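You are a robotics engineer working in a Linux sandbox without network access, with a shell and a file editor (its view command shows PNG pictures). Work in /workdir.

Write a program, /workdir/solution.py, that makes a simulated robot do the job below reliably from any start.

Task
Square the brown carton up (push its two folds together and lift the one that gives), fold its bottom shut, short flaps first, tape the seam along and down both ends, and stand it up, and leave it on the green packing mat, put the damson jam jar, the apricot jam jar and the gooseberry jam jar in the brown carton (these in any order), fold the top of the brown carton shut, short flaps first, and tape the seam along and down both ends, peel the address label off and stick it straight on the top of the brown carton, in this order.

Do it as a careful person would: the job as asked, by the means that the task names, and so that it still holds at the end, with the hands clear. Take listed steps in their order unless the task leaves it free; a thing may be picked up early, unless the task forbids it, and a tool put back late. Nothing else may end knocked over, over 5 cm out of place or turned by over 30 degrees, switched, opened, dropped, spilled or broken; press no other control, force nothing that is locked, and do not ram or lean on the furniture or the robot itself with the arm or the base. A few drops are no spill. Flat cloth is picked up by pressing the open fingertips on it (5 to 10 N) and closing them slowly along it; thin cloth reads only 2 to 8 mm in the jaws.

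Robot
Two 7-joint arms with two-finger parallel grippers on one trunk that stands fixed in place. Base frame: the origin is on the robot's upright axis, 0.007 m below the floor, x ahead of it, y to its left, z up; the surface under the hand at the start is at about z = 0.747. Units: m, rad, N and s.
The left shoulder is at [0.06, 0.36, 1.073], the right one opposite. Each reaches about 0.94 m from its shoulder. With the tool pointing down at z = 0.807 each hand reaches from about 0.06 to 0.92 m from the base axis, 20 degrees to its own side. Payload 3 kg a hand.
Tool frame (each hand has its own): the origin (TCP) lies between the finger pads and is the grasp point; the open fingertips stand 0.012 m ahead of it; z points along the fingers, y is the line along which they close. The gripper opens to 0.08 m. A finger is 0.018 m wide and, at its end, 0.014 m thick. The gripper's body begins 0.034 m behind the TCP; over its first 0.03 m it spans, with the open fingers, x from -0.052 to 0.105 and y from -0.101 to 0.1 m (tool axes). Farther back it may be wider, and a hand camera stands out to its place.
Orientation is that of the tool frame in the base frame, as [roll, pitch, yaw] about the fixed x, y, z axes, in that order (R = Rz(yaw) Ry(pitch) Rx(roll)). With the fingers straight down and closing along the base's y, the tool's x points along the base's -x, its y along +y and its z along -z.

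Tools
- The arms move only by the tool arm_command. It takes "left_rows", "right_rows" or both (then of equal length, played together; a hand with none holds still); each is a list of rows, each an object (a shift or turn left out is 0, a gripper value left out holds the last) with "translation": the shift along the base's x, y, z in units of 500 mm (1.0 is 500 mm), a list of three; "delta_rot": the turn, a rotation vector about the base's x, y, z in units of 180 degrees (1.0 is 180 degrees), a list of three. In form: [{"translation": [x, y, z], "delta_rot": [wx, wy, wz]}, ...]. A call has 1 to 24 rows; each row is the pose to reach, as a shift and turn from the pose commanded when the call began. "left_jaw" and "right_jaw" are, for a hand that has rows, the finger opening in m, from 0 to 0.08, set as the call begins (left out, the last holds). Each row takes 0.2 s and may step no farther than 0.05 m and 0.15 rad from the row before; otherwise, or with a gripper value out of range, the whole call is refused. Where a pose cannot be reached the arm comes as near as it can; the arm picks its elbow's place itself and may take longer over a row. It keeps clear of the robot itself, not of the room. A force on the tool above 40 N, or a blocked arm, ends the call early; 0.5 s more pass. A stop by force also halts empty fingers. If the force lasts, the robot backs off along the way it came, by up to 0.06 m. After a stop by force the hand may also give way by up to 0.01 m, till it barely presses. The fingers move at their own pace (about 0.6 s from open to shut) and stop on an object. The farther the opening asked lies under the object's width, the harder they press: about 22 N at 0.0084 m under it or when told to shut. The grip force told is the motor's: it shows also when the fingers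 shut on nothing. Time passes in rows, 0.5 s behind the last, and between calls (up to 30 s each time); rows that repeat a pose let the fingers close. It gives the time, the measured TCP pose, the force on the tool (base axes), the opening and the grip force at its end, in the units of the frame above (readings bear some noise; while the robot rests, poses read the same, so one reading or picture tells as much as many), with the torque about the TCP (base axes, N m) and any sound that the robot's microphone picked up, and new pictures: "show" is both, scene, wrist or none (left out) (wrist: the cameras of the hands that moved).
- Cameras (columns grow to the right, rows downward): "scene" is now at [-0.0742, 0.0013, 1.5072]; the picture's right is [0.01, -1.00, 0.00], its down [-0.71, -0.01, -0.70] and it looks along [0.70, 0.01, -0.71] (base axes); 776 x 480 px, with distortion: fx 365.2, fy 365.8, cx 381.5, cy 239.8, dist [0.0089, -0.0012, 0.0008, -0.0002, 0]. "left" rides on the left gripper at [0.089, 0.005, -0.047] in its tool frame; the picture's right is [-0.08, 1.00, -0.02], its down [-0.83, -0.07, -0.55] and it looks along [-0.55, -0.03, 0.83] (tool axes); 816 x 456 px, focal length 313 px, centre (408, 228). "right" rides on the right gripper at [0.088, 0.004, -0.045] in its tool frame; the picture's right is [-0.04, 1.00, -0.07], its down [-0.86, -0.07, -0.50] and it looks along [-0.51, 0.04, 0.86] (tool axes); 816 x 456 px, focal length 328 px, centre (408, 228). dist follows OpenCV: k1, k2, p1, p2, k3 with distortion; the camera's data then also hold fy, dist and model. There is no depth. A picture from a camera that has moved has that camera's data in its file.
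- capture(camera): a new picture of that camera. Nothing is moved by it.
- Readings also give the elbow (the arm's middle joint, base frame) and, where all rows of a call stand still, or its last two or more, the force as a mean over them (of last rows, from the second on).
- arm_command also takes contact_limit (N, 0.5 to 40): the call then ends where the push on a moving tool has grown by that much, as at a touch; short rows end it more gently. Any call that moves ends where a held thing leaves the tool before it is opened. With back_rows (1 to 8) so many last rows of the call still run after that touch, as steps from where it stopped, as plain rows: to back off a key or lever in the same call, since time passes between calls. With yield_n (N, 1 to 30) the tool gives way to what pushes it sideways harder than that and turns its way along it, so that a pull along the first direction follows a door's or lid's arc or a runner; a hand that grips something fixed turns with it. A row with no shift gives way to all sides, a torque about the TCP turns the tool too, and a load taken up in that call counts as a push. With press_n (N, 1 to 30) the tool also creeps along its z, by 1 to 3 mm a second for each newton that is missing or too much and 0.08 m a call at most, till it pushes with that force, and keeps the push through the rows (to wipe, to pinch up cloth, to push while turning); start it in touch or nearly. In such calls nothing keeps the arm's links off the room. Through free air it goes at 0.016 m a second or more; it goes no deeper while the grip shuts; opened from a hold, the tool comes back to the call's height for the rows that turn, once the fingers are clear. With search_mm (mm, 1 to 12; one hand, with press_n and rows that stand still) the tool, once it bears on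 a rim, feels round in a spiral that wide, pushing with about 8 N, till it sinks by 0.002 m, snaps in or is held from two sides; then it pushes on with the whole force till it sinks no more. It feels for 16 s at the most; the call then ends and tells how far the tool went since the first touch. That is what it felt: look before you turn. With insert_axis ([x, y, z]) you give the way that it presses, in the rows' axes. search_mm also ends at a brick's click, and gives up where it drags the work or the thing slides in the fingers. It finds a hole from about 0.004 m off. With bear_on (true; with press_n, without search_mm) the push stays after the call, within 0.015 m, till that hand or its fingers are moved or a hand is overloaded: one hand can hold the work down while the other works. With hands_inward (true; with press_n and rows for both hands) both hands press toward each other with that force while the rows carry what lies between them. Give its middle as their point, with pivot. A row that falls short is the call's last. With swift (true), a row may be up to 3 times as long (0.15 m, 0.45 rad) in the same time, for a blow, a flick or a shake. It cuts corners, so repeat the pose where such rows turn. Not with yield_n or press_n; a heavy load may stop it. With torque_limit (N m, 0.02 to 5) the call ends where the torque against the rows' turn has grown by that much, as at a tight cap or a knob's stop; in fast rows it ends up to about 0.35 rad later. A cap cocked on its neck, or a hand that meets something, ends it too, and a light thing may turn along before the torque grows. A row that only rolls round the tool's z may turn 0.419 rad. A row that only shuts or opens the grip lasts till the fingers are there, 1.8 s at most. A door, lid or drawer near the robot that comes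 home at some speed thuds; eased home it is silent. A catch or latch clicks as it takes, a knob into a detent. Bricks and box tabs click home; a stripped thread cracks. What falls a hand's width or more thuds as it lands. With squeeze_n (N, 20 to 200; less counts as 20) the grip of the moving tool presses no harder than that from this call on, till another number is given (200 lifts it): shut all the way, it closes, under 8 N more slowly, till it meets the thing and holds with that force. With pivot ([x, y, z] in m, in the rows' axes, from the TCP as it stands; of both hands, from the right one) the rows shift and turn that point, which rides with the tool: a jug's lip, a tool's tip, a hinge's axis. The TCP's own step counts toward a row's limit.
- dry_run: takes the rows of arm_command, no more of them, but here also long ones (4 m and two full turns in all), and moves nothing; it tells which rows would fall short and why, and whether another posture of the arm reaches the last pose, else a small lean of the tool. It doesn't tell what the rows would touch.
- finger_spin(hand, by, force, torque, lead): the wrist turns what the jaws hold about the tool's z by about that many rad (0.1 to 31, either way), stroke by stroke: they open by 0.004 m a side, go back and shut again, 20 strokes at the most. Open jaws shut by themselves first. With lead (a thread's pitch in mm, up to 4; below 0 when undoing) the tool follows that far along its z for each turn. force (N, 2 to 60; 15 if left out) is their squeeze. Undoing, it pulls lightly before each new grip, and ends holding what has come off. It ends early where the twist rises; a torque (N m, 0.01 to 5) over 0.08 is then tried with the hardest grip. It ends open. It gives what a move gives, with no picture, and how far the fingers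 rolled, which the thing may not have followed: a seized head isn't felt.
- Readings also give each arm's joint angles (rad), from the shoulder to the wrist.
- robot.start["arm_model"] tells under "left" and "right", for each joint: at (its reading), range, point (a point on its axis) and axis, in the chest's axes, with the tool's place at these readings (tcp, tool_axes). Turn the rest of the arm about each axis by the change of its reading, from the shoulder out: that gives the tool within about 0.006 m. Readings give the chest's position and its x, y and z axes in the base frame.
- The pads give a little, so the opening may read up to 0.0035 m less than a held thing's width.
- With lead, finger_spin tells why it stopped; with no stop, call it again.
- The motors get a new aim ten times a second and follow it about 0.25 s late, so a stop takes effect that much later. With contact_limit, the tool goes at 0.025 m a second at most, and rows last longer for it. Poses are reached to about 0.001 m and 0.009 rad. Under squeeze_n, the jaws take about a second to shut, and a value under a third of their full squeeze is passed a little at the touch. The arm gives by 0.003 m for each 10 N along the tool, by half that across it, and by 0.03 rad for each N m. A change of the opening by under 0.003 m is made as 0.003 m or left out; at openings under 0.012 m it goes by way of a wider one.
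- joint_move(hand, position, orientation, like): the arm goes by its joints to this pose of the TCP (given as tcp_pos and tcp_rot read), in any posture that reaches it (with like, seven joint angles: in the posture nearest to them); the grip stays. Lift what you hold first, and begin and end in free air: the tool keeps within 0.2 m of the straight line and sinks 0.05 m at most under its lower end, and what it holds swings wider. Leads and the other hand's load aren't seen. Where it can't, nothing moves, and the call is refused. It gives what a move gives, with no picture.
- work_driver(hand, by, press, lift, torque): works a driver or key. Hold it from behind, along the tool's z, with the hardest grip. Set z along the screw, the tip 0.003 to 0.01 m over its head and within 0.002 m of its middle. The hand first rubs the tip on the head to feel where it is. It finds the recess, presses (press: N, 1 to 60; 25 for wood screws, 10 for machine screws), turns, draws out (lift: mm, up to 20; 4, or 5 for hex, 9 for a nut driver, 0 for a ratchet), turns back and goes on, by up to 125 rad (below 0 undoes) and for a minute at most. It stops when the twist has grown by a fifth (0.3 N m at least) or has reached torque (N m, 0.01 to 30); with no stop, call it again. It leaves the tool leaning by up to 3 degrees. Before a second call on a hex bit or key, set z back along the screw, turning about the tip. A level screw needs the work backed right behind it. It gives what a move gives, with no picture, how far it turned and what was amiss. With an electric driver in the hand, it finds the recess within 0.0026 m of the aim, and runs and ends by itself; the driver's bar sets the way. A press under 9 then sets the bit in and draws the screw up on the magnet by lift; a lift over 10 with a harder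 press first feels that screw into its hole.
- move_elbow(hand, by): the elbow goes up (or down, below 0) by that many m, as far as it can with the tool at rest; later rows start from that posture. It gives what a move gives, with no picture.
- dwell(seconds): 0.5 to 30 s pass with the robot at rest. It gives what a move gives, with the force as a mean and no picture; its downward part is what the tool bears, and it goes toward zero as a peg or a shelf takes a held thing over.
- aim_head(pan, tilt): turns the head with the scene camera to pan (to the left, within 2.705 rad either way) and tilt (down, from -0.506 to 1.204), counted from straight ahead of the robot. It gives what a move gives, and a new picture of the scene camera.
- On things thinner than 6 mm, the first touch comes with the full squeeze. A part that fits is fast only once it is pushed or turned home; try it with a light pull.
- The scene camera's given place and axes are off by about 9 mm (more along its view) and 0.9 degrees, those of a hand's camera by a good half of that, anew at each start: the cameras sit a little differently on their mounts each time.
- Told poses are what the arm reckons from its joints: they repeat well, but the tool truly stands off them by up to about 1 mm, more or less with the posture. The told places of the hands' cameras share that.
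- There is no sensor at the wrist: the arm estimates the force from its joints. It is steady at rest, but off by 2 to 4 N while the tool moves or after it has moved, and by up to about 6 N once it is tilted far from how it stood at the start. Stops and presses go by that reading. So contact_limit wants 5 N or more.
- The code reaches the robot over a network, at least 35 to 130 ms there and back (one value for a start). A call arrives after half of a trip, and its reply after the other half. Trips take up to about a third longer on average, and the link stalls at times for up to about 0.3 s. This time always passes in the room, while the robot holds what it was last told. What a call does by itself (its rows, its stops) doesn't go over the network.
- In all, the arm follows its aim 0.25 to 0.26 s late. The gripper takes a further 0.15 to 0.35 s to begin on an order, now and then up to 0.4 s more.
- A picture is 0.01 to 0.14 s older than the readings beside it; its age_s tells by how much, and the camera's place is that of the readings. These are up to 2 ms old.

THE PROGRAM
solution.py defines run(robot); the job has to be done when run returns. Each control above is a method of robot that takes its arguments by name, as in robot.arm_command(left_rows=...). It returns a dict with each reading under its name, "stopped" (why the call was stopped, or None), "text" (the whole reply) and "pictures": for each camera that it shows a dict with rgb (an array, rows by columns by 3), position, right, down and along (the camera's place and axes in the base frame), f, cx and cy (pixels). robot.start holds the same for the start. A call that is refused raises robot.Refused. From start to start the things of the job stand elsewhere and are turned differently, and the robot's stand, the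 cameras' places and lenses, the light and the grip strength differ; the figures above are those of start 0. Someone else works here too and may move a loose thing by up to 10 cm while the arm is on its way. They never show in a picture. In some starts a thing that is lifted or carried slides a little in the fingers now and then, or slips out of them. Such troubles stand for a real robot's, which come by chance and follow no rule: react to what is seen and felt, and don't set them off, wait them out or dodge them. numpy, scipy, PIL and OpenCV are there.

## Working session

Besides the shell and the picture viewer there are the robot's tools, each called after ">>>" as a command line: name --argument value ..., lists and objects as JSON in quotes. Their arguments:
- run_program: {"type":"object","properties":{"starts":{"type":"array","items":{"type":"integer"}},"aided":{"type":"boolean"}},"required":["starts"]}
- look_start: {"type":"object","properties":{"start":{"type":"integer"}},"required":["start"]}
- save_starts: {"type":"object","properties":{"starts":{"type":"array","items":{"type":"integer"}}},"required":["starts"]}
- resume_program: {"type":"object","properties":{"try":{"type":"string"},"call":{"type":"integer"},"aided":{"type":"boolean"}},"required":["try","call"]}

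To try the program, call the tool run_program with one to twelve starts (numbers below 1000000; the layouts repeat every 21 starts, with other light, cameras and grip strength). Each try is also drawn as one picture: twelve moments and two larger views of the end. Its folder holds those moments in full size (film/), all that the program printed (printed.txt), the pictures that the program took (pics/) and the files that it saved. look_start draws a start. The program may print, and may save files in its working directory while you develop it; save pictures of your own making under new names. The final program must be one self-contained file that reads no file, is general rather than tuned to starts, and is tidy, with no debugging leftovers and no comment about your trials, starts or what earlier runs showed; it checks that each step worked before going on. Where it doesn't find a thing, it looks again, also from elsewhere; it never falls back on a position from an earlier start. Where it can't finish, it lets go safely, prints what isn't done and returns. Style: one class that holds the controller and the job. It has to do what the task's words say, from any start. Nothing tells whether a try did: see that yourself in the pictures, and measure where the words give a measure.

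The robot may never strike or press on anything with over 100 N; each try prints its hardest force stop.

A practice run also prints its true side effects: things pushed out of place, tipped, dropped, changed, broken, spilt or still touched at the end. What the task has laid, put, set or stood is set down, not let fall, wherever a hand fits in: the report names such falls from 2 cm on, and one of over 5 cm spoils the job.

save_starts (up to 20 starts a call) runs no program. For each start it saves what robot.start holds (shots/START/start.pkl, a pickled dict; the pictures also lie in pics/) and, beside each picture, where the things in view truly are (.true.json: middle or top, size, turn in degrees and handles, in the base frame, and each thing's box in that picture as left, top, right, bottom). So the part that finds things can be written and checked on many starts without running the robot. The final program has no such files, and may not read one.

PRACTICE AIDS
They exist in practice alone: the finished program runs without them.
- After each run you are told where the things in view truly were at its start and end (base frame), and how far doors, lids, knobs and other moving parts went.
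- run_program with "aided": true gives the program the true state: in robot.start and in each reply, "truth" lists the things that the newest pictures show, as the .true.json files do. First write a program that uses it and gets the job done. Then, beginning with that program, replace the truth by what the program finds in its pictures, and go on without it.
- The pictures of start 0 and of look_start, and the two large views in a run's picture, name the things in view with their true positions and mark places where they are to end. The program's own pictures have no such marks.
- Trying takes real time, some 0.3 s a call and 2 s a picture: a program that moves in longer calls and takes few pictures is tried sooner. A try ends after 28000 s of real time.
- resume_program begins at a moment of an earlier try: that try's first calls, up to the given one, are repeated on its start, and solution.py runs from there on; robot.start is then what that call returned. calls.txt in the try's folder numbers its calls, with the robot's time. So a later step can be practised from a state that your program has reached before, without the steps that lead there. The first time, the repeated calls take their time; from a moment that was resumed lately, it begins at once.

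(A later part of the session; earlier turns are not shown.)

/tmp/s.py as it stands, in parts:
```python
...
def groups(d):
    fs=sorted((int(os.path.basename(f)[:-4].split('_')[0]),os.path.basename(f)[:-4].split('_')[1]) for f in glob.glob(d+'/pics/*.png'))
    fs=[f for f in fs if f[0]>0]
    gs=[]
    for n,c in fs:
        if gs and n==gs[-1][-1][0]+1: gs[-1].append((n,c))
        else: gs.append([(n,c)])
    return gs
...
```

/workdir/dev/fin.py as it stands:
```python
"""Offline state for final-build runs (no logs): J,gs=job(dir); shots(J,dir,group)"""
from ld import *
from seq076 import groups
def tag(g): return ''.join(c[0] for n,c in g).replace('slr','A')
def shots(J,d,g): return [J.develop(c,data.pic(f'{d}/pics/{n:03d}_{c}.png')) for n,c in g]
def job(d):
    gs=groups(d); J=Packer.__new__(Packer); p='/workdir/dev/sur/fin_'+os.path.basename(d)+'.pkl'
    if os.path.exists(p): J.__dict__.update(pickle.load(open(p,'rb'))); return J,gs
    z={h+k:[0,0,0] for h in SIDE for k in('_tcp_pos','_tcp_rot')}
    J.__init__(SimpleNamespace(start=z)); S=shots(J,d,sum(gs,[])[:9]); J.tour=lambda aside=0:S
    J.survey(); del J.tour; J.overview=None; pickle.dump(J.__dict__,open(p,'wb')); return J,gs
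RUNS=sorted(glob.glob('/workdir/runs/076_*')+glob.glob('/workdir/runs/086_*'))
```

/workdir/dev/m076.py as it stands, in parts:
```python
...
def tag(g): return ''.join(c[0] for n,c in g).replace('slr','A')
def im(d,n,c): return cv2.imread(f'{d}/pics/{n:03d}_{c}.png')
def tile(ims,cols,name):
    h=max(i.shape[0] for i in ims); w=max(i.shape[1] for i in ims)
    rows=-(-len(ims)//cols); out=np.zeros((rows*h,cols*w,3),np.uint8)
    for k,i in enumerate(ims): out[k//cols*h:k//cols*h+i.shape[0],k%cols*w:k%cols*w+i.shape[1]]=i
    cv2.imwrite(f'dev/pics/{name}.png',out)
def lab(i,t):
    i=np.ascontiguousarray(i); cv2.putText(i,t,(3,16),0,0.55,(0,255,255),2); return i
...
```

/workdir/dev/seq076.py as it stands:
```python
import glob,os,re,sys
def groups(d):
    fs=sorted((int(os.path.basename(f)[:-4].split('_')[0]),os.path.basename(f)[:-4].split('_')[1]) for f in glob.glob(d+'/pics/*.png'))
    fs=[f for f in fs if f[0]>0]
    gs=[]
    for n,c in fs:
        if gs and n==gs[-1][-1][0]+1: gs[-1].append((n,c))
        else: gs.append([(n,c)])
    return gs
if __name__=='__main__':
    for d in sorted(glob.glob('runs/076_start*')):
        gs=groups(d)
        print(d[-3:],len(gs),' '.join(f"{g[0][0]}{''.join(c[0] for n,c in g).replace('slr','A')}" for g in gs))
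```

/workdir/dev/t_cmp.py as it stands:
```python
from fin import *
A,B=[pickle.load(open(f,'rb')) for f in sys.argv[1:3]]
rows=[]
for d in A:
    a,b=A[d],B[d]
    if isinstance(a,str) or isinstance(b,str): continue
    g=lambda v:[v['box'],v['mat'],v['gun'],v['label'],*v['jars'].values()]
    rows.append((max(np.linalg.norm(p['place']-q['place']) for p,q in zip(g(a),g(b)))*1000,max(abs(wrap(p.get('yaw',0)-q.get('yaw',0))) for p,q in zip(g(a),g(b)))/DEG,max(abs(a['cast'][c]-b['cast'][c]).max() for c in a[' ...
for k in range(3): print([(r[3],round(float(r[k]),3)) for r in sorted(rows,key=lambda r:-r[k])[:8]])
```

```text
truly, at the start (base frame, m): brown carton middle [0.697, 0.016, 0.741], turned -86.0 degrees; green packing mat top [0.759, -0.055, 0.739], turned -95.0 degrees; damson jam jar middle [0.642, -0.276, 0.77], turned 61.0 degrees; brown carton inside top [0.655, 0.013, 0.812], turned -86.0 degrees; apricot jam jar middle [0.607, -0.381, 0.77], turned -123.0 degrees; gooseberry jam jar middle [0.792, -0.273, 0.77], turned -96.0 degrees; address label middle [0.736, 0.204, 0.814], turned -72.0 degrees; brown carton left bottom flap middle [0.615, 0.041, 0.747], turned to 0.0 degrees (shut 90.0, open 0.0); brown carton back bottom flap middle [0.623, -0.129, 0.749], turned to 0.0 degrees (shut 90.0, open 0.0); brown carton front bottom flap middle [0.613, 0.011, 0.741], turned to 0.0 degrees (shut 90.0, open 0.0); label feeder middle [0.774, 0.216, 0.776], turned -72.0 degrees; brown carton left wall middle [0.695, 0.046, 0.747], turned to 2.0 degrees (shut 90.0, open 0.0); brown carton back wall middle [0.706, -0.123, 0.749], turned to 178.0 degrees (shut 90.0, open 0.0); brown carton left top flap middle [0.775, 0.052, 0.747], turned to 0.0 degrees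 (shut 90.0, open 0.0); brown carton front top flap middle [0.781, 0.022, 0.741], turned to 0.0 degrees (shut 90.0, open 0.0); brown carton back top flap middle [0.79, -0.118, 0.749], turned to 0.0 degrees (shut 90.0, open 0.0)
truly, at the end (base frame, m): brown carton middle [0.723, -0.035, 0.789], turned -4.0 degrees; green packing mat top [0.759, -0.055, 0.739], turned -95.0 degrees; address label middle [0.684, -0.069, 0.839], turned -94.0 degrees; brown carton back top flap middle [0.719, -0.143, 0.837], turned to 90.2 degrees (shut 90.0, open 0.0); brown carton front top flap middle [0.721, -0.07, 0.837], turned to 90.2 degrees (shut 90.0, open 0.0); label feeder middle [0.774, 0.216, 0.776], turned -72.0 degrees; brown carton back wall middle [0.716, -0.178, 0.789], turned to 91.1 degrees (shut 90.0, open 0.0); brown carton left top flap middle [0.654, -0.101, 0.833], turned to 89.9 degrees (shut 90.0, open 0.0); brown carton right top flap middle [0.786, -0.112, 0.833], turned to 89.9 degrees (shut 90.0, open 0.0); red tape gun middle [0.847, -0.452, 0.768], turned 4.0 degrees; brown carton left wall middle [0.618, -0.1, 0.789], turned to 88.9 degrees (shut 90.0, open 0.0); brown carton right wall middle [0.821, -0.114, 0.789], turned to 88.9 degrees (shut 90.0, open 0.0); leaflet middle [1.017, 0.022, 0.872], turned -78.0 degrees
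truly, parts that move: brown carton left bottom flap turns from 90 (shut) to 0 (open) degrees: 0 at the start, 0 to 150.9 on the way, 89.7 at the end; brown carton back bottom flap turns from 90 (shut) to 0 (open) degrees: 0 at the start, -0.2 to 90.4 on the way, 90.1 at the end; brown carton front bottom flap turns from 90 (shut) to 0 (open) degrees: 0 at the start, 0 to 90.4 on the way, 90 at the end; brown carton left wall turns from 90 (shut) to 0 (open) degrees: 2 at the start, 2 to 135 on the way, 88.9 at the end; brown carton back wall turns from 90 (shut) to 0 (open) degrees: 178 at the start, 45 to 178 on the way, 91.1 at the end; brown carton left top flap turns from 90 (shut) to 0 (open) degrees: 0 at the start, -105.4 to 90.1 on the way, 89.9 at the end; brown carton front top flap turns from 90 (shut) to 0 (open) degrees: 0 at the start, -102.6 to 90.3 on the way, 90.2 at the end; brown carton back top flap turns from 90 (shut) to 0 (open) degrees: 0 at the start, -102.7 to 90.3 on the way, 90.2 at the end
The carton is packed, taped and labelled.

start 184: the program ran to its end; ended at 978 s after 583 calls; force stops 0; side effects: none; picture: runs/090_start184/film.png
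truly, at the start (base frame, m): brown carton middle [0.706, 0.049, 0.737], turned -84.0 degrees; green packing mat top [0.724, -0.019, 0.735], turned -84.0 degrees; damson jam jar middle [0.626, -0.257, 0.766], turned -78.0 degrees; brown carton inside top [0.665, 0.045, 0.809], turned -84.0 degrees; apricot jam jar middle [0.699, -0.243, 0.766], turned -124.0 degrees; gooseberry jam jar middle [0.601, -0.333, 0.766], turned -88.0 degrees; address label middle [0.625, 0.267, 0.81], turned -84.0 degrees; label feeder middle [0.664, 0.271, 0.773], turned -84.0 degrees; brown carton left bottom flap middle [0.624, 0.071, 0.743], turned to 0.0 degrees (shut 90.0, open 0.0); brown carton left wall middle [0.703, 0.079, 0.743], turned to 2.0 degrees (shut 90.0, open 0.0); brown carton front bottom flap middle [0.623, 0.041, 0.737], turned to 0.0 degrees (shut 90.0, open 0.0); brown carton right bottom flap middle [0.645, -0.128, 0.739], turned to -0.0 degrees (shut 90.0, open 0.0); brown carton back bottom flap middle [0.638, -0.099, 0.746], turned to 0.0 degrees (shut 90.0, open 0.0); brown carton left top flap middle [0.783, 0.087, 0.743], turned to 0.0 degrees (shut 90.0, open 0.0); brown carton back wall middle [0.721, -0.09, 0.746], turned to 178.0 degrees (shut 90.0, open 0.0); brown carton front top flap middle [0.79, 0.058, 0.737], turned to 0.0 degrees (shut 90.0, open 0.0)
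truly, at the end (base frame, m): brown carton middle [0.704, 0.009, 0.785], turned -5.0 degrees; green packing mat top [0.724, -0.019, 0.735], turned -84.0 degrees; address label middle [0.664, -0.025, 0.835], turned -94.0 degrees; brown carton back top flap middle [0.694, -0.098, 0.833], turned to 90.2 degrees (shut 90.0, open 0.0); label feeder middle [0.664, 0.271, 0.773], turned -84.0 degrees; brown carton front top flap middle [0.701, -0.026, 0.833], turned to 90.2 degrees (shut 90.0, open 0.0); brown carton back wall middle [0.691, -0.134, 0.785], turned to 89.8 degrees (shut 90.0, open 0.0); brown carton left top flap middle [0.632, -0.057, 0.829], turned to 89.9 degrees (shut 90.0, open 0.0); brown carton right top flap middle [0.764, -0.067, 0.829], turned to 89.9 degrees (shut 90.0, open 0.0); red tape gun middle [0.815, -0.38, 0.764], turned -14.0 degrees; brown carton left wall middle [0.596, -0.054, 0.785], turned to 90.2 degrees (shut 90.0, open 0.0); brown carton right wall middle [0.799, -0.071, 0.785], turned to 90.2 degrees (shut 90.0, open 0.0)
truly, parts that move: brown carton left bottom flap turns from 90 (shut) to 0 (open) degrees: 0 at the start, 0 to 152.2 on the way, 89.7 at the end; brown carton left wall turns from 90 (shut) to 0 (open) degrees: 2 at the start, 2 to 135 on the way, 90.2 at the end; brown carton front bottom flap turns from 90 (shut) to 0 (open) degrees: 0 at the start, 0 to 90.4 on the way, 90 at the end; brown carton right bottom flap turns from 90 (shut) to 0 (open) degrees: -0 at the start, -0 to 148.3 on the way, 89.7 at the end; brown carton back bottom flap turns from 90 (shut) to 0 (open) degrees: 0 at the start, -0.1 to 90.4 on the way, 90 at the end; brown carton left top flap turns from 90 (shut) to 0 (open) degrees: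 0 at the start, -105 to 90 on the way, 89.9 at the end; brown carton back wall turns from 90 (shut) to 0 (open) degrees: 178 at the start, 45 to 178 on the way, 89.8 at the end; brown carton front top flap turns from 90 (shut) to 0 (open) degrees: 0 at the start, -103.6 to 90.3 on the way, 90.2 at the end
The carton is packed, taped and labelled.

start 186: the program ran to its end; ended at 1005 s after 596 calls; force stops 0; side effects: none; picture: runs/090_start186/film.png
truly, at the start (base frame, m): brown carton middle [0.738, 0.058, 0.737], turned -103.0 degrees; green packing mat top [0.74, -0.016, 0.735], turned -96.0 degrees; damson jam jar middle [0.61, -0.222, 0.767], turned 102.0 degrees; brown carton inside top [0.697, 0.068, 0.809], turned -103.0 degrees; apricot jam jar middle [0.725, -0.255, 0.767], turned -107.0 degrees; gooseberry jam jar middle [0.889, -0.26, 0.767], turned -126.0 degrees; address label middle [0.615, 0.266, 0.81], turned -99.0 degrees; label feeder middle [0.654, 0.26, 0.773], turned -99.0 degrees; brown carton right bottom flap middle [0.621, -0.089, 0.74], turned to -0.0 degrees (shut 90.0, open 0.0); brown carton back bottom flap middle [0.624, -0.059, 0.746], turned to 0.0 degrees (shut 90.0, open 0.0); brown carton left bottom flap middle [0.668, 0.106, 0.743], turned to 0.0 degrees (shut 90.0, open 0.0); brown carton right wall middle [0.699, -0.108, 0.74], turned to 2.0 degrees (shut 90.0, open 0.0); brown carton back wall middle [0.706, -0.078, 0.746], turned to 178.0 degrees (shut 90.0, open 0.0); brown carton front bottom flap middle [0.657, 0.077, 0.737], turned to 0.0 degrees (shut 90.0, open 0.0); brown carton left wall middle [0.745, 0.087, 0.743], turned to 2.0 degrees (shut 90.0, open 0.0); brown carton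 back top flap middle [0.787, -0.098, 0.746], turned to 0.0 degrees (shut 90.0, open 0.0)
truly, at the end (base frame, m): brown carton middle [0.702, -0.015, 0.785], turned -3.0 degrees; green packing mat top [0.74, -0.016, 0.735], turned -96.0 degrees; address label middle [0.664, -0.05, 0.835], turned -92.0 degrees; brown carton back top flap middle [0.697, -0.123, 0.833], turned to 90.2 degrees (shut 90.0, open 0.0); brown carton front top flap middle [0.7, -0.051, 0.833], turned to 90.2 degrees (shut 90.0, open 0.0); label feeder middle [0.654, 0.26, 0.773], turned -99.0 degrees; brown carton back wall middle [0.696, -0.159, 0.785], turned to 90.5 degrees (shut 90.0, open 0.0); brown carton left top flap middle [0.633, -0.083, 0.83], turned to 89.9 degrees (shut 90.0, open 0.0); brown carton right top flap middle [0.765, -0.09, 0.83], turned to 89.9 degrees (shut 90.0, open 0.0); red tape gun middle [0.813, -0.416, 0.764], turned -22.0 degrees; brown carton left wall middle [0.597, -0.082, 0.785], turned to 89.5 degrees (shut 90.0, open 0.0); brown carton right wall middle [0.8, -0.092, 0.785], turned to 89.5 degrees (shut 90.0, open 0.0)
truly, parts that move: brown carton right bottom flap turns from 90 (shut) to 0 (open) degrees: -0 at the start, -0.1 to 154.8 on the way, 89.7 at the end; brown carton back bottom flap turns from 90 (shut) to 0 (open) degrees: 0 at the start, -0.6 to 90.5 on the way, 90 at the end; brown carton left bottom flap turns from 90 (shut) to 0 (open) degrees: 0 at the start, 0 to 149.3 on the way, 89.7 at the end; brown carton right wall turns from 90 (shut) to 0 (open) degrees: 2 at the start, 2 to 135 on the way, 89.5 at the end; brown carton back wall turns from 90 (shut) to 0 (open) degrees: 178 at the start, 45 to 178 on the way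, 90.5 at the end; brown carton front bottom flap turns from 90 (shut) to 0 (open) degrees: 0 at the start, 0 to 90.5 on the way, 90 at the end; brown carton left wall turns from 90 (shut) to 0 (open) degrees: 2 at the start, 2 to 135 on the way, 89.5 at the end; brown carton back top flap turns from 90 (shut) to 0 (open) degrees: 0 at the start, -104.5 to 90.3 on the way, 90.2 at the end
The carton is packed, taped and labelled.
```

```bash
cd /workdir; export OMP_NUM_THREADS=1; sed -n 3p dev/t1.txt; tail -7 dev/t1.txt | cut -c1-110; (cd dev; python3 t_cmp.py sur_new2.pkl sur_new3.pkl | head -2); cat dev/m076.py dev/m076b.py; sed 's/076_/090_/' dev/seq076.py | python3 -
```

```text
[]
box [('140', 0.774), ('77', 0.78), ('98', 0.794), ('160', 0.799), ('94', 0.801), ('139', 0.803), ('119', 0.804
mat [('141', 0.455), ('76', 0.467), ('99', 0.484), ('162', 0.485), ('148', 0.488), ('169', 0.491), ('78', 0.49
gun [('112', 0.557), ('172', 0.596), ('130', 0.625), ('68', 0.625), ('131', 0.626), ('135', 0.641), ('75', 0.6
label [('123', 0.734), ('81', 0.747), ('168', 0.763), ('75', 0.766), ('165', 0.774), ('122', 0.78), ('139', 0.
purple [('87', 0.244), ('88', 0.254), ('108', 0.267), ('168', 0.272), ('77', 0.275), ('92', 0.282), ('166', 0.
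orange [('78', 0.129), ('140', 0.13), ('77', 0.135), ('119', 0.139), ('151', 0.161), ('169', 0.166), ('161', 0
lime [('127', 0.084), ('148', 0.104), ('164', 0.116), ('122', 0.122), ('85', 0.125), ('143', 0.135), ('106', 0
[('75', 0.5), ('159', 0.336), ('95', 0.278), ('138', 0.264), ('157', 0.253), ('96', 0.24), ('115', 0.221), ('169', 0.203)]
[('133', 0.138), ('101', 0.133), ('95', 0.123), ('154', 0.097), ('96', 0.092), ('152', 0.089), ('185', 0.075), ('112', 0.074)]
import sys,glob,json,numpy as np,cv2
sys.path.insert(0,'dev')
from seq076 import groups
def tag(g): return ''.join(c[0] for n,c in g).replace('slr','A')
def im(d,n,c): return cv2.imread(f'{d}/pics/{n:03d}_{c}.png')
def tile(ims,cols,name):
    h=max(i.shape[0] for i in ims); w=max(i.shape[1] for i in ims)
    rows=-(-len(ims)//cols); out=np.zeros((rows*h,cols*w,3),np.uint8)
    for k,i in enumerate(ims): out[k//cols*h:k//cols*h+i.shape[0],k%cols*w:k%cols*w+i.shape[1]]=i
    cv2.imwrite(f'dev/pics/{name}.png',out)
def lab(i,t):
    i=np.ascontiguousarray(i); cv2.putText(i,t,(3,16),0,0.55,(0,255,255),2); return i
def proj(d,n,c,p):
    j=json.load(open(f'{d}/pics/{n:03d}_{c}.json')); v=np.array(p)-j['position']
    z=v@j['along']; return j['cx']+j['f']*(v@j['right'])/z, j['cy']+j['f']*(v@j['down'])/z
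def centre(d,g):
    a=[json.load(open(f'{d}/pics/{n:03d}_{c}.json'))['position'] for n,c in g[1:]]
    m=np.mean(a,0); return np.array([m[0]+0.02,m[1],0.80])
def crop(d,n,c,p,w,h,s):
    u,v=proj(d,n,c,p); i=im(d,n,c)
    return cv2.resize(cv2.getRectSubPix(i,(w,h),(u,v)),None,fx=s,fy=s,interpolation=cv2.INTER_CUBIC)
def three(d,g):
    p=centre(d,g)
    a=crop(d,*g[0],p,100,100,2.0); b=crop(d,*g[1],p,230,200,1.0); c=crop(d,*g[2],p,230,200,1.0)
    return lab(np.hstack([a,b,c]),d[-3:])
bot,jar,top,end=[],[],[],[]
for d in sorted(glob.glob('runs/076_start*')):
    gs=groups(d); t=[tag(g) for g in gs]
    sl=[i for i,x in enumerate(t) if x=='sl']
    bot.append(three(d,gs[sl[0]+2])); top.append(three(d,gs[sl[-1]+2])); end.append(three(d,gs[-1]))
    r=[i for i,x in enumerate(t) if x=='r'][-1]
    jar.append(lab(cv2.resize(im(d,*gs[r][0])[0:360,170:650],None,fx=.8,fy=.8),d[-3:]))
tile(bot,2,'v_bot'); tile(top,2,'v_top'); tile(end,2,'v_end'); tile(jar,4,'v_jar')
exec(open('dev/m076.py').read().split('bot,jar,top,end=')[0])
ims=[]
for d in sorted(glob.glob('runs/076_start*')):
    gs=groups(d); t=[tag(g) for g in gs]
    r=[i for i,x in enumerate(t) if x=='r'][-2]
    ims.append(lab(cv2.resize(im(d,*gs[r][0])[0:300,200:620],None,fx=.55,fy=.55),d[-3:]))
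tile(ims,6,'v_jar2')
def L(s,items): 
    d=f'runs/076_start{s}'
    return [lab(cv2.resize(im(d,n,c),(490,280)),f'{s} {n}{c}') for n,c in items]
tile(L(162,[(399,'right'),(410,'right'),(415,'scene'),(421,'right'),(427,'right'),(442,'right')])+L(145,[(26,'scene'),(42,'scene'),(41,'right')])+L(146,[(558,'left'),(552,'scene'),(568,'scene')]),3,'v_odd')
167 52 5A 10lr 15lr 20lr 26rs 43rs 59rs 77A 85s 99A 104s 138A 144s 155A 162s 172A 177s 188A 193s 203A 209rs 219sl 223s 282A 289s 301A 307s 317A 322s 332A 337s 346A 351s 364A 370rs 384r 390A 396rs 411r 417A 423rs 437r 442A 447s 470A 476rs 486sl 490s 548A 554ls 583A 601A
174 52 4A 9lr 14lr 18lr 25rs 42rs 58rs 76A 84s 100A 105s 141A 147s 158A 165s 175A 180s 191A 196s 206A 212rs 223sl 227s 289A 296s 308A 314s 324A 329s 339A 344s 353A 358s 372A 378rs 393r 399A 405rs 420r 426A 432rs 447r 452A 457s 480A 486rs 496sl 500s 559A 565ls 592A 610A
175 53 4A 9lr 14lr 19lr 25rs 41rs 57rs 64rs 81A 89s 104A 109s 142A 148s 159A 166s 176A 181s 192A 197s 207A 213rs 224sl 228s 289A 296s 308A 314s 324A 329s 339A 344s 353A 358s 372A 378rs 392r 398A 404rs 419r 424A 430rs 444r 449A 454s 477A 483rs 493sl 497s 555A 561ls 590A 608A
176 52 4A 9lr 14lr 18lr 25rs 41rs 57rs 75A 83s 99A 107s 123A 128s 163A 169s 180A 187s 197A 202s 213A 218s 228A 234rs 244sl 248s 309A 316s 328A 334s 344A 349s 358A 363s 376A 382rs 397r 403A 409rs 424r 430A 436rs 451r 456A 461s 484A 490rs 500sl 504s 565A 571ls 599A 617A
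178 51 4A 9lr 14lr 18l 20r 25rs 41rs 57rs 74A 82s 99A 104s 141A 147s 158A 165s 175A 180s 191A 196s 206A 212rs 223sl 227s 290A 297s 309A 315s 325A 330s 339A 344s 357A 363rs 378r 384A 390rs 405r 411A 417rs 432r 437A 442s 465A 471rs 481sl 485s 540A 546ls 575A 593A
179 54 4A 9lr 14lr 18lr 25rs 41rs 57rs 74A 82s 97A 105s 120A 125s 159A 165s 176A 183s 193A 198s 209A 214s 224A 230rs 240sl 244s 306A 313s 325A 331s 341A 346s 356A 361s 370A 375s 388A 394rs 409r 415A 421rs 436r 441A 447rs 462r 467A 472s 495A 501rs 511sl 515s 577A 583ls 611A 629A
180 52 4A 9lr 14lr 18lr 25rs 41rs 57rs 75A 83s 101A 106s 144A 150s 161A 168s 178A 183s 194A 199s 209A 215rs 226sl 230s 294A 301s 313A 319s 329A 334s 344A 349s 358A 363s 376A 382rs 397r 403A 409rs 424r 430A 436rs 451r 456A 461s 484A 490rs 500sl 504s 563A 569ls 598A 616A
181 55 4A 9lr 14lr 19lr 25rs 41rs 57rs 74A 82s 99A 107s 122A 127s 162A 168s 179A 186s 196A 201s 212A 217s 227A 233rs 244sl 248s 309A 316s 328A 334s 344A 349s 359A 364s 373A 378s 391A 397rs 412r 418A 424rs 438r 443A 449rs 463r 468A 473s 496A 502rs 516rs 526sl 530s 585A 591ls 620A 638A
182 54 4A 9lr 14lr 19lr 25rs 41rs 57rs 75A 83s 103A 111s 125A 130s 167A 173s 184A 191s 201A 206s 217A 222s 232A 238rs 248sl 252s 316A 323s 335A 341s 351A 356s 366A 371s 380A 385s 398A 404rs 418r 424A 430rs 445r 450A 456rs 470r 475A 480s 503A 509rs 519sl 523s 583A 589ls 618A 636A
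183 52 4A 9lr 14lr 18lr 24rs 40rs 56rs 74A 82s 99A 104s 141A 147s 158A 165s 175A 180s 191A 196s 206A 212rs 223sl 227s 287A 294s 306A 312s 322A 327s 337A 342s 351A 356s 369A 375rs 390r 396A 402rs 417r 422A 428rs 443r 448A 453s 476A 482rs 492sl 496s 555A 561ls 590A 608A
184 53 5A 10lr 15lr 19lr 26rs 42rs 58rs 72rs 89A 97s 113A 118s 155A 161s 172A 179s 189A 194s 205A 210s 220A 226rs 236sl 240s 300A 307s 319A 325s 335A 340s 350A 355s 364A 369s 382A 388rs 403r 409A 415rs 430r 436A 442rs 456r 461A 466s 489A 495rs 505sl 509s 566A 572ls 601A 619A
186 55 4A 9lr 14lr 18l 20r 25rs 41rs 57rs 75A 83s 98A 106s 122A 127s 163A 169s 180A 187s 197A 202s 213A 218s 228A 234rs 244sl 248s 311A 318s 330A 336s 346A 351s 361A 366s 375A 380s 394A 400rs 415r 421A 427rs 442r 448A 454rs 469r 474A 479s 502A 508rs 518sl 522s 581A 587ls 615A 633A
```

```bash
cd /workdir; export OMP_NUM_THREADS=1; sed 's/076_/090_/' dev/m076.py > dev/m090.py; python3 dev/m090.py; python3 - <<'E'
exec(open('dev/m090.py').read().split('bot,jar,top,end=')[0])
ims=[]
for d in sorted(glob.glob('runs/090_start*')):
    gs=groups(d); t=[tag(g) for g in gs]
    r=[i for i,x in enumerate(t) if x=='r'][-2]
    ims.append(lab(cv2.resize(im(d,*gs[r][0])[0:300,200:620],None,fx=.55,fy=.55),d[-3:]))
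tile(ims,6,'v_jar2')
def L(s,items): 
    d=f'runs/090_start{s}'
    return [lab(cv2.resize(im(d,n,c),(490,280)),f'{s} {n}{c}') for n,c in items]
tile(L(175,[(57,'right')])+L(181,[(502,'right')])+L(184,[(58,'right')])+L(175,[(64,'right')])+L(181,[(516,'right')])+L(184,[(72,'right')]),3,'v_odd')
E
sed -n '500,520p' runs/090_start181/calls.txt | cut -c1-170; echo; sed -n '56,76p' runs/090_start184/calls.txt | cut -c1-170
```

```text
500 846.5 s arm_command
501 848.1 s arm_command
502 848.9 s arm_command
503 849.7 s arm_command
504 850.5 s arm_command
505 851.8 s arm_command
506 852.6 s arm_command
507 853.4 s arm_command
508 854.8 s arm_command
509 855.6 s arm_command
510 856.7 s arm_command
511 857.5 s arm_command
512 858.5 s arm_command
513 860.9 s arm_command
514 861.8 s arm_command
515 862.6 s arm_command
516 863.4 s arm_command
517 865.0 s arm_command
518 865.8 s arm_command
519 871.2 s arm_command
520 872.2 s arm_command

56 91.5 s arm_command
57 92.5 s joint_move
58 94.2 s arm_command
59 95.3 s dwell
60 95.4 s capture
61 95.6 s capture
62 98.1 s arm_command
63 99.8 s arm_command
64 101.3 s arm_command
65 102.7 s arm_command
66 107.1 s arm_command
67 108.7 s arm_command
68 109.9 s arm_command
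69 111.2 s arm_command
70 112.4 s joint_move
71 114.3 s joint_move
72 115.5 s arm_command
73 116.6 s dwell
74 116.7 s capture
75 116.9 s capture
76 117.1 s capture
```

View /workdir/dev/pics/v_odd.png

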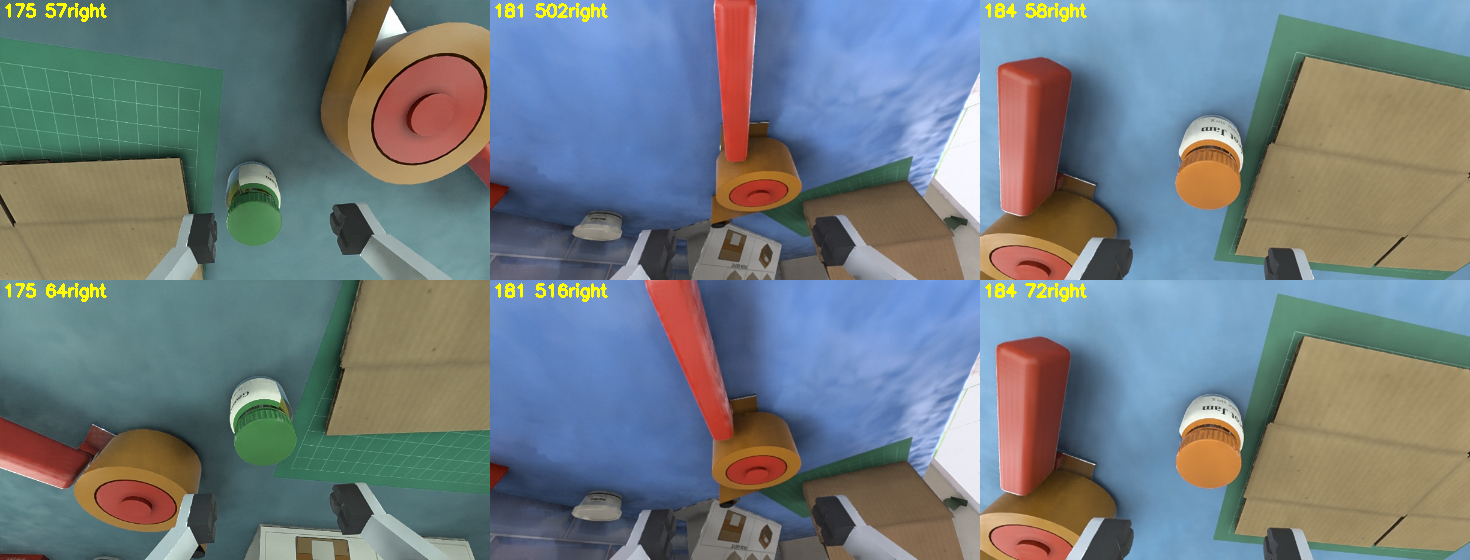

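View /workdir/dev/pics/v_end.png

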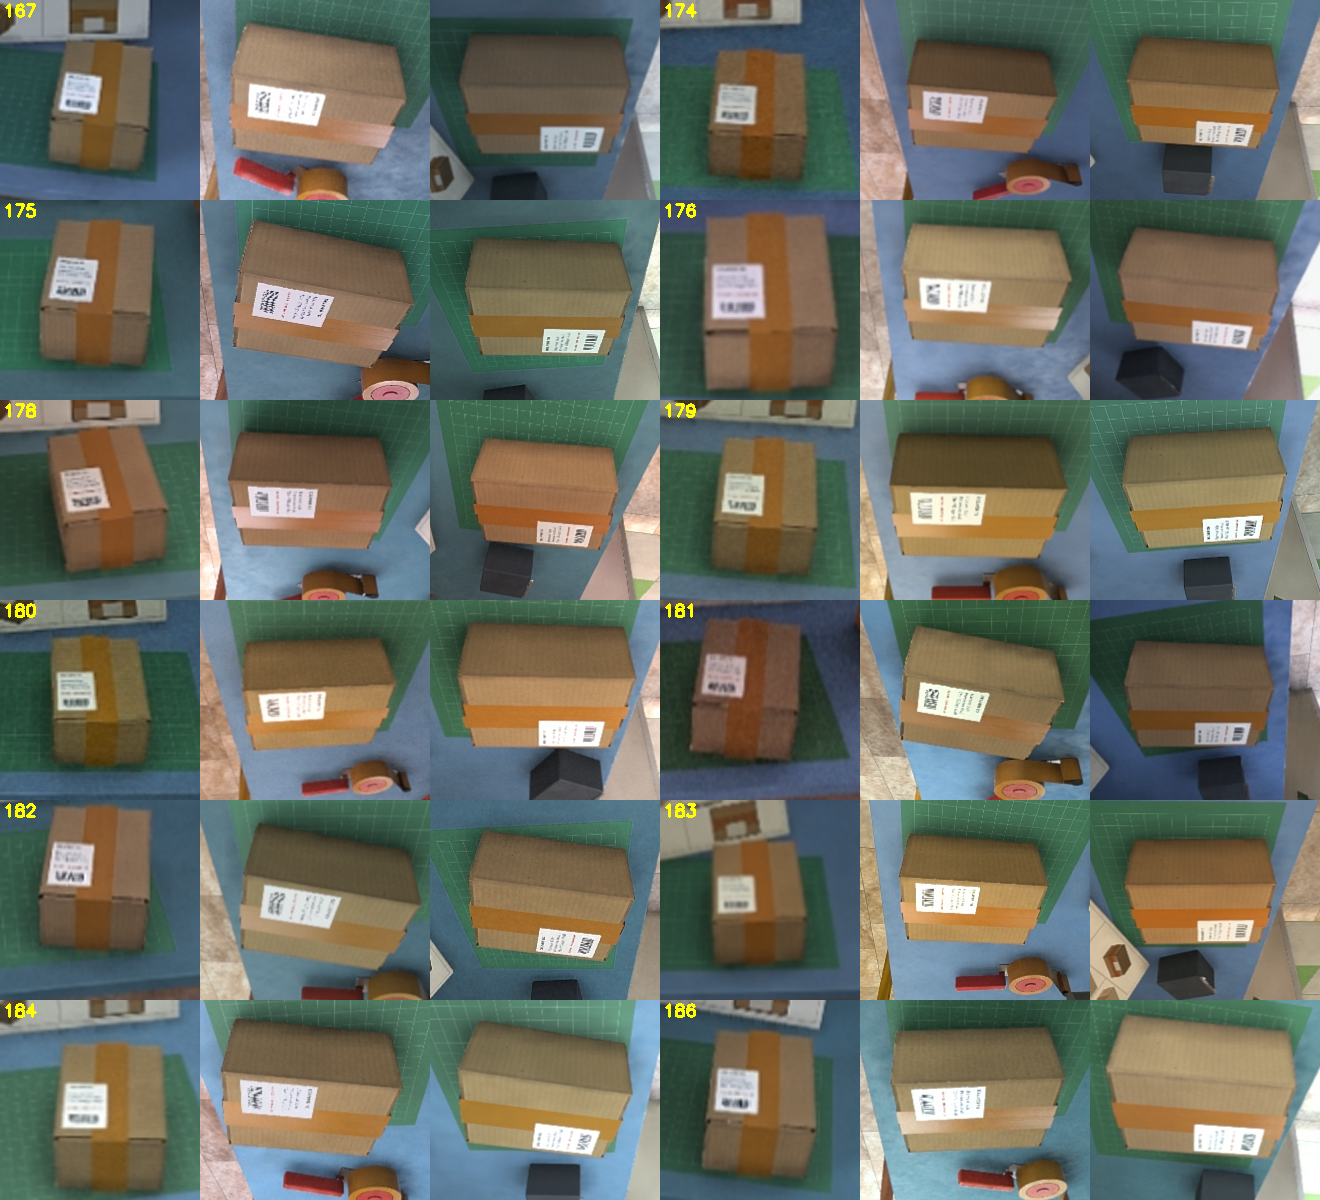

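View /workdir/dev/pics/v_bot.png

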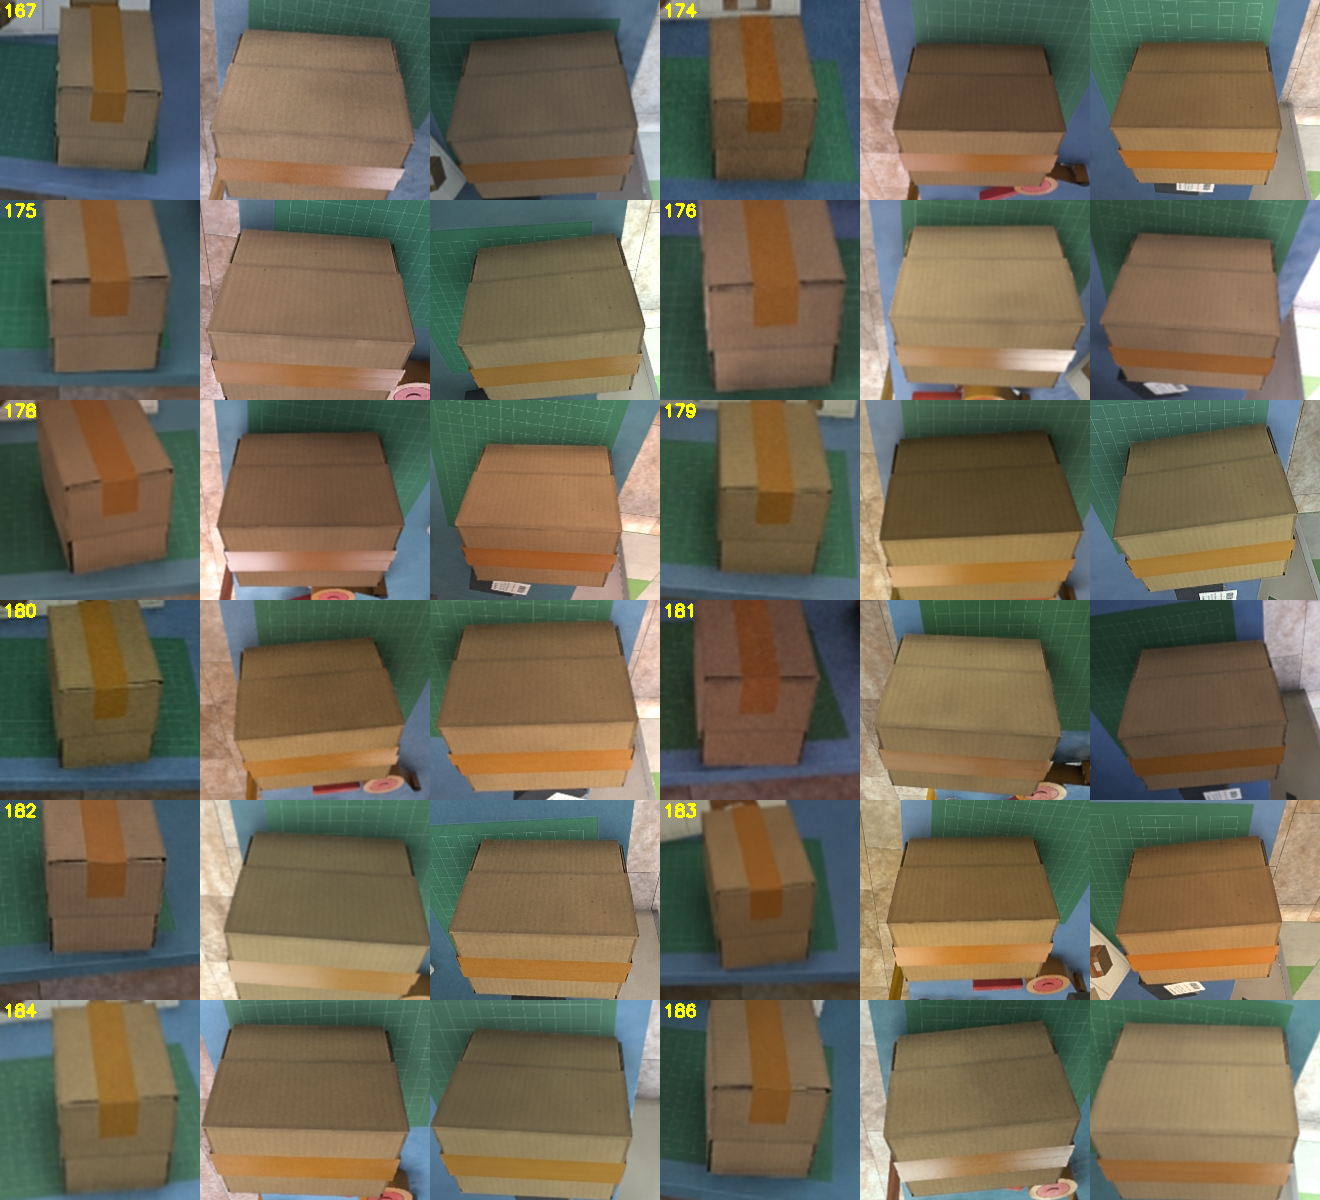

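View /workdir/dev/pics/v_jar.png

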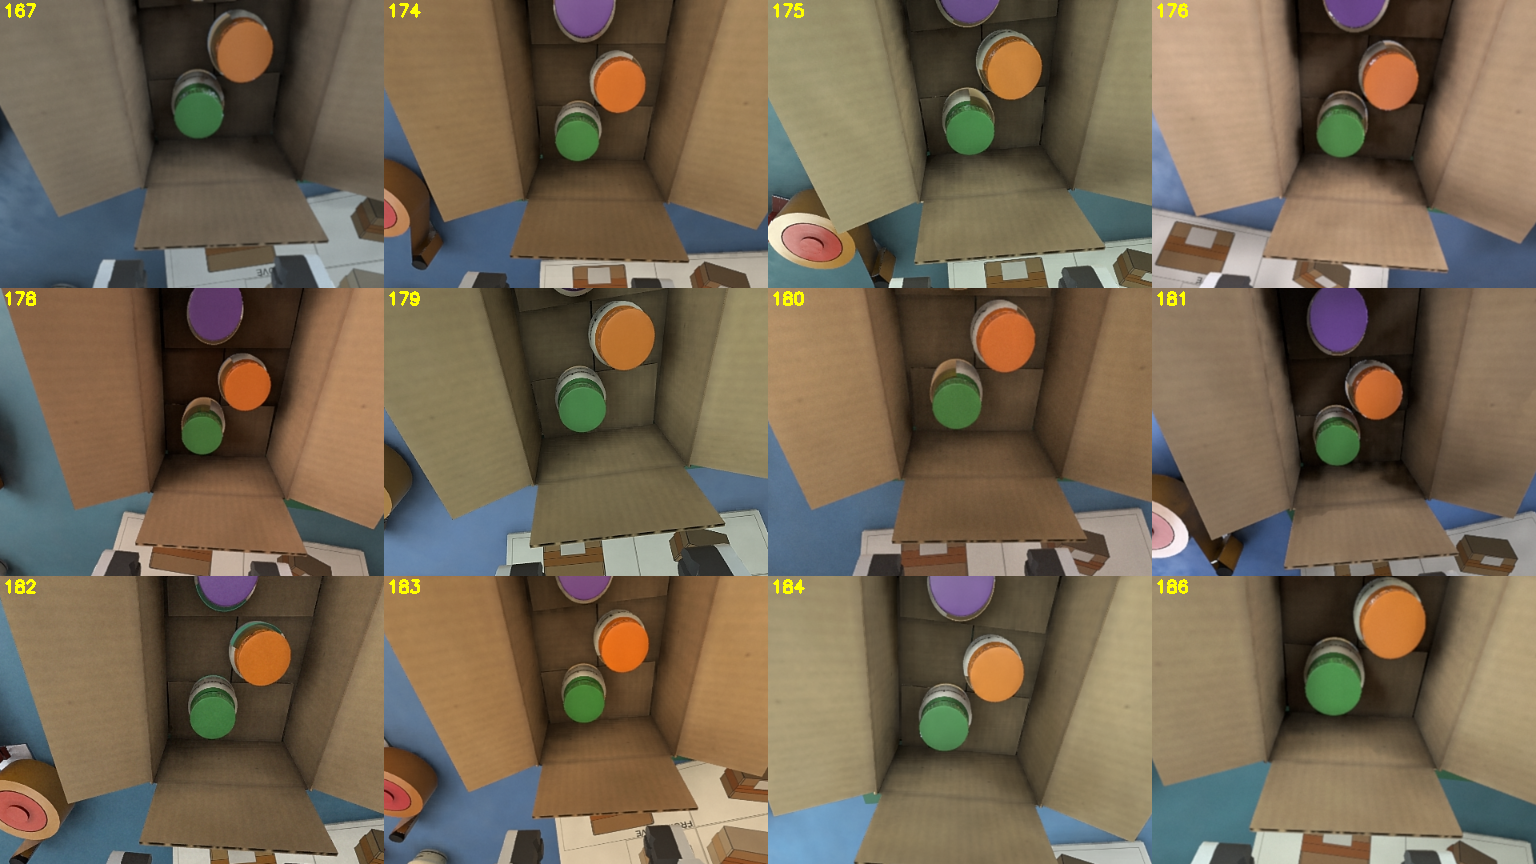

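View /workdir/dev/pics/v_jar2.png

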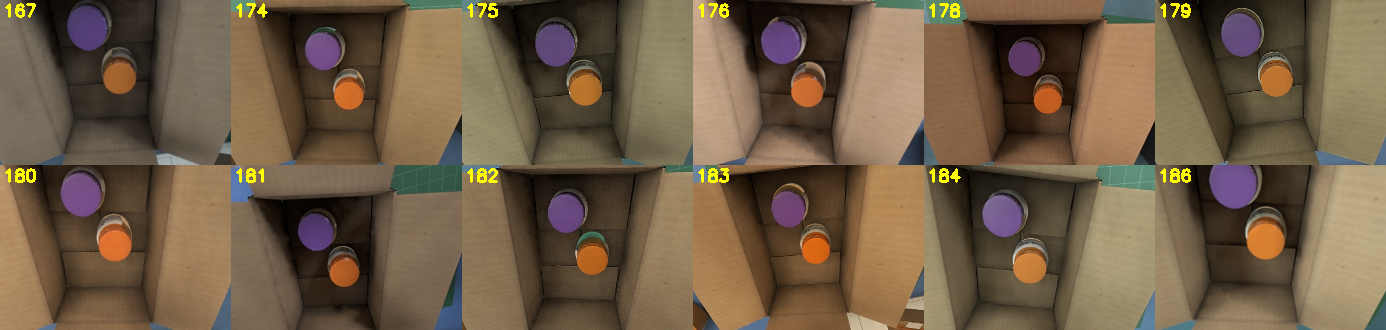

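```bash
cd /workdir; grep -n "def let_go" -A22 src/b_move.py; grep -n "def grasp" -A10 src/b_move.py; grep -n "def carries" -A6 src/b_move.py; cat dev/look_stop.py dev/look_far.py; grep -n capture runs/090_start181/calls.txt | awk '{print $1}' | cut -d: -f2 | tail -24 | tr '\n' ' '; sed -n '470,496p' runs/090_start181/calls.txt | tr '\n' ';'; echo; sed -n '44,56p' runs/090_start184/calls.txt | tr '\n' ';'
```

```text
138:    def let_go(self):
139-        """Lowers what is carried till it rests, eases the fingers open and draws the hands out and up."""
140-        if self.carries('right'):
141-            with suppress(InterruptedError):
142-                self.shift('right', (self.table + HANDLE[2] - self.aim['right'][0][2]) * Z, step=0.005, contact_limit=10)
143-        for hand in SIDE:
144-            place, axes = self.aim[hand]
145-            back = place - 0.02 * axes[:, 2]
146-            with suppress(InterruptedError):
147-                self.grip(hand, min(self.reply[hand + '_grip_width'] + 0.014, 0.08))
148-                self.move(hand, (back, axes), (vec(*back[:2], max(back[2], self.table + 0.28)), axes), step=0.015)
69:    def grasp(self, hand, least, most):
70-        if not least < self.grip(hand, 0) < most:
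71-            raise InterruptedError('the fingers missed')
72-
73-    def wait(self, seconds):
74-        self.reply = self.robot.dwell(seconds=seconds)
75-
76-    def touch(self, hand, depth):
77-        """Lowers the hand bit by bit till it presses on something; tells how far it went down."""
78-        height, idle = self.aim[hand][0][2], self.force(hand)[2]
79-        for _ in range(int(depth / 0.0015)):
135:    def carries(self, hand):
136-        return self.reply[hand + '_grip_width'] > 0.012 and self.reply[hand + '_gripper_force'] > 12
137-
138-    def let_go(self):
139-        """Lowers what is carried till it rests, eases the fingers open and draws the hands out and up."""
140-        if self.carries('right'):
141-            with suppress(InterruptedError):
def run(robot):
    print('\n'.join(l for l in robot.start['text'].split('\n') if not any(w in l for w in ('joint','elbow','chest','head pan','moment'))))
    for c in ('right','left'): robot.capture(camera=c)
import numpy as np, cv2
from scipy.spatial.transform import Rotation
def run(robot):
    s=robot.start
    print('stopped:',s['stopped'],'| width',s['right_grip_width'],'| tcp',s['right_tcp_pos'])
    if s['stopped']:
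        print([l for l in s['text'].split('\n') if 'sound' in l.lower() or 'hear' in l.lower() or 'thud' in l.lower()])
        robot.capture(camera='right'); return
    p=np.array(s['right_tcp_pos']); yc=p[1]+0.24; table=p[2]-0.34
    for x,dy,dz,b in ((p[0]+0.06,0.26,0.27,-60),(p[0]+0.17,0.21,0.21,-65),(p[0]+0.21,0.18,0.19,-55)):
        R=Rotation.from_euler('z',b,degrees=True).as_matrix()@np.diag([1.,-1,-1])
        for back in (0,0.02,0.04,0.06):
            try:
                robot.joint_move(hand='right',position=[x-back,yc-dy,table+dz],orientation=Rotation.from_matrix(R).as_euler('xyz').tolist(),like=list(s['right_joint angles']))
                break
            except robot.Refused as e:
                print('refused',str(e)[:80])
        if dz<0.25:
            robot.dwell(seconds=0.5); robot.capture(camera='right')
436 437 440 462 463 464 468 469 482 483 492 493 496 549 550 551 555 556 583 584 585 601 602 603 470 793.6 s arm_command;471 795.7 s arm_command;472 796.9 s arm_command;473 798.3 s arm_command;474 799.8 s arm_command;475 800.6 s arm_command;476 801.8 s arm_command;477 803.1 s arm_command;478 806.3 s arm_command;479 807.5 s joint_move;480 809.0 s arm_command;481 810.1 s dwell;482 810.3 s capture;483 810.5 s capture;484 812.5 s arm_command;485 814.5 s arm_command;486 815.9 s arm_command;487 817.3 s arm_command;488 819.9 s arm_command;489 825.2 s arm_command;490 826.9 s arm_command;491 828.1 s dwell;492 828.2 s capture;493 828.5 s capture;494 832.8 s joint_move;495 833.9 s dwell;496 834.0 s capture;
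44 73.9 s arm_command;45 76.4 s joint_move;46 78.3 s arm_command;47 79.4 s dwell;48 79.5 s capture;49 79.7 s capture;50 82.2 s arm_command;51 83.9 s arm_command;52 85.2 s arm_command;53 86.0 s arm_command;54 87.2 s arm_command;55 88.2 s arm_command;56 91.5 s arm_command;
```

```bash
cd /workdir; sed -n 1,68p src/b_move.py; sed -n '28,47p' runs/090_start184/calls.txt | tr '\n' ';'; cat > dev/look_txt.py <<'E'
def run(robot):
    print('\n'.join(l for l in robot.start['text'].split('\n') if not any(w in l for w in ('joint','elbow','chest','head pan','moment','left_'))))
E
cp dev/look_txt.py solution.py
```

```text
    # ------------------------------------------------------------------ moving

    def pose(self, hand):
        return vec(*self.reply[hand + '_tcp_pos']), Rotation.from_euler('xyz', self.reply[hand + '_tcp_rot']).as_matrix()

    def force(self, hand):
        return vec(*self.reply[hand + '_wrist_force'])

    def heard(self, sound):
        return sound in self.reply['text'].partition('heard:')[2].partition('\n')[0]

    def glide(self, ways, step=0.04, swivel=0.13, jaw=None, softly=False, **options):
        """Takes the hands through their lists of poses together, the last leg softly if so asked.

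        Step and swivel are the most for one row.
        """
        paths = {hand: [self.aim[hand]] for hand in ways}
        stages = list(zip(*ways.values()))
        for goals in stages:
            step = 0.002 if softly and goals is stages[-1] else step
            legs = [(path, *path[-1], *self.change(path[-1], goal)) for path, goal in zip(paths.values(), goals)]
            count = int(max(max(np.linalg.norm(shift) / step, np.linalg.norm(twist) / swivel)
                            for *_, shift, twist in legs) * 0.999) + 1
            for path, place, axes, shift, twist in legs:
                path += [(place + k * shift, Rotation.from_rotvec(k * twist).as_matrix() @ axes)
                         for k in np.arange(1, count + 1) / count]
        if jaw is not None:
            options.update({hand + '_jaw': jaw for hand in ways})
        for first in range(1, max(map(len, paths.values())), 24):
            for hand, path in paths.items():
                changes = [self.change(self.aim[hand], pose) for pose in path[first:first + 24]]
                options[hand + '_rows'] = [{'translation': (shift / 0.5).tolist(), 'delta_rot': (twist / np.pi).tolist()}
                                           for shift, twist in changes]
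            self.order(self.robot.arm_command, {hand: path[:first + 24][-1] for hand, path in paths.items()}, options)

    @staticmethod
    def change(start, goal):
        return goal[0] - start[0], Rotation.from_matrix(goal[1] @ start[1].T).as_rotvec()

    def order(self, control, goals, arguments):
        """Runs one control and keeps track of the poses that the robot was last told."""
        try:
            self.reply = control(**arguments)
        except self.robot.Refused as refusal:
            raise InterruptedError(f'refused: {refusal}') from None
        self.aim.update(goals)
        if self.reply['stopped']:
            self.aim.update({hand: self.pose(hand) for hand in SIDE})
            raise InterruptedError(self.reply['stopped'])
        short = [hand for hand in goals if f'{hand} hand out of reach' in self.reply['text']]
        self.aim.update({hand: self.pose(hand) for hand in short})
        if any(np.linalg.norm(self.aim[hand][0] - goals[hand][0]) > 0.03 for hand in short):
            raise InterruptedError('out of reach')

    def move(self, hand, *poses, **options):
        self.glide({hand: poses}, **options)

    def move_both(self, pose_of, *stages, **options):
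        self.glide({hand: [pose_of(hand, *stage) for stage in stages] for hand in SIDE}, **options)

    def shift(self, hand, *shifts, **options):
        self.move(hand, *[moved(self.aim[hand], shift) for shift in shifts], **options)

    def grip(self, hand, jaw, squeeze=200):
        self.shift(hand, 0 * Z, jaw=jaw, squeeze_n=squeeze)
        return self.reply[hand + '_grip_width']

28 48.6 s arm_command;29 50.1 s arm_command;30 51.3 s arm_command;31 52.7 s arm_command;32 55.0 s joint_move;33 56.9 s arm_command;34 58.0 s dwell;35 58.0 s capture;36 58.2 s capture;37 60.7 s arm_command;38 62.4 s arm_command;39 64.0 s arm_command;40 65.4 s arm_command;41 69.8 s arm_command;42 71.3 s arm_command;43 72.5 s arm_command;44 73.9 s arm_command;45 76.4 s joint_move;46 78.3 s arm_command;47 79.4 s dwell;
```

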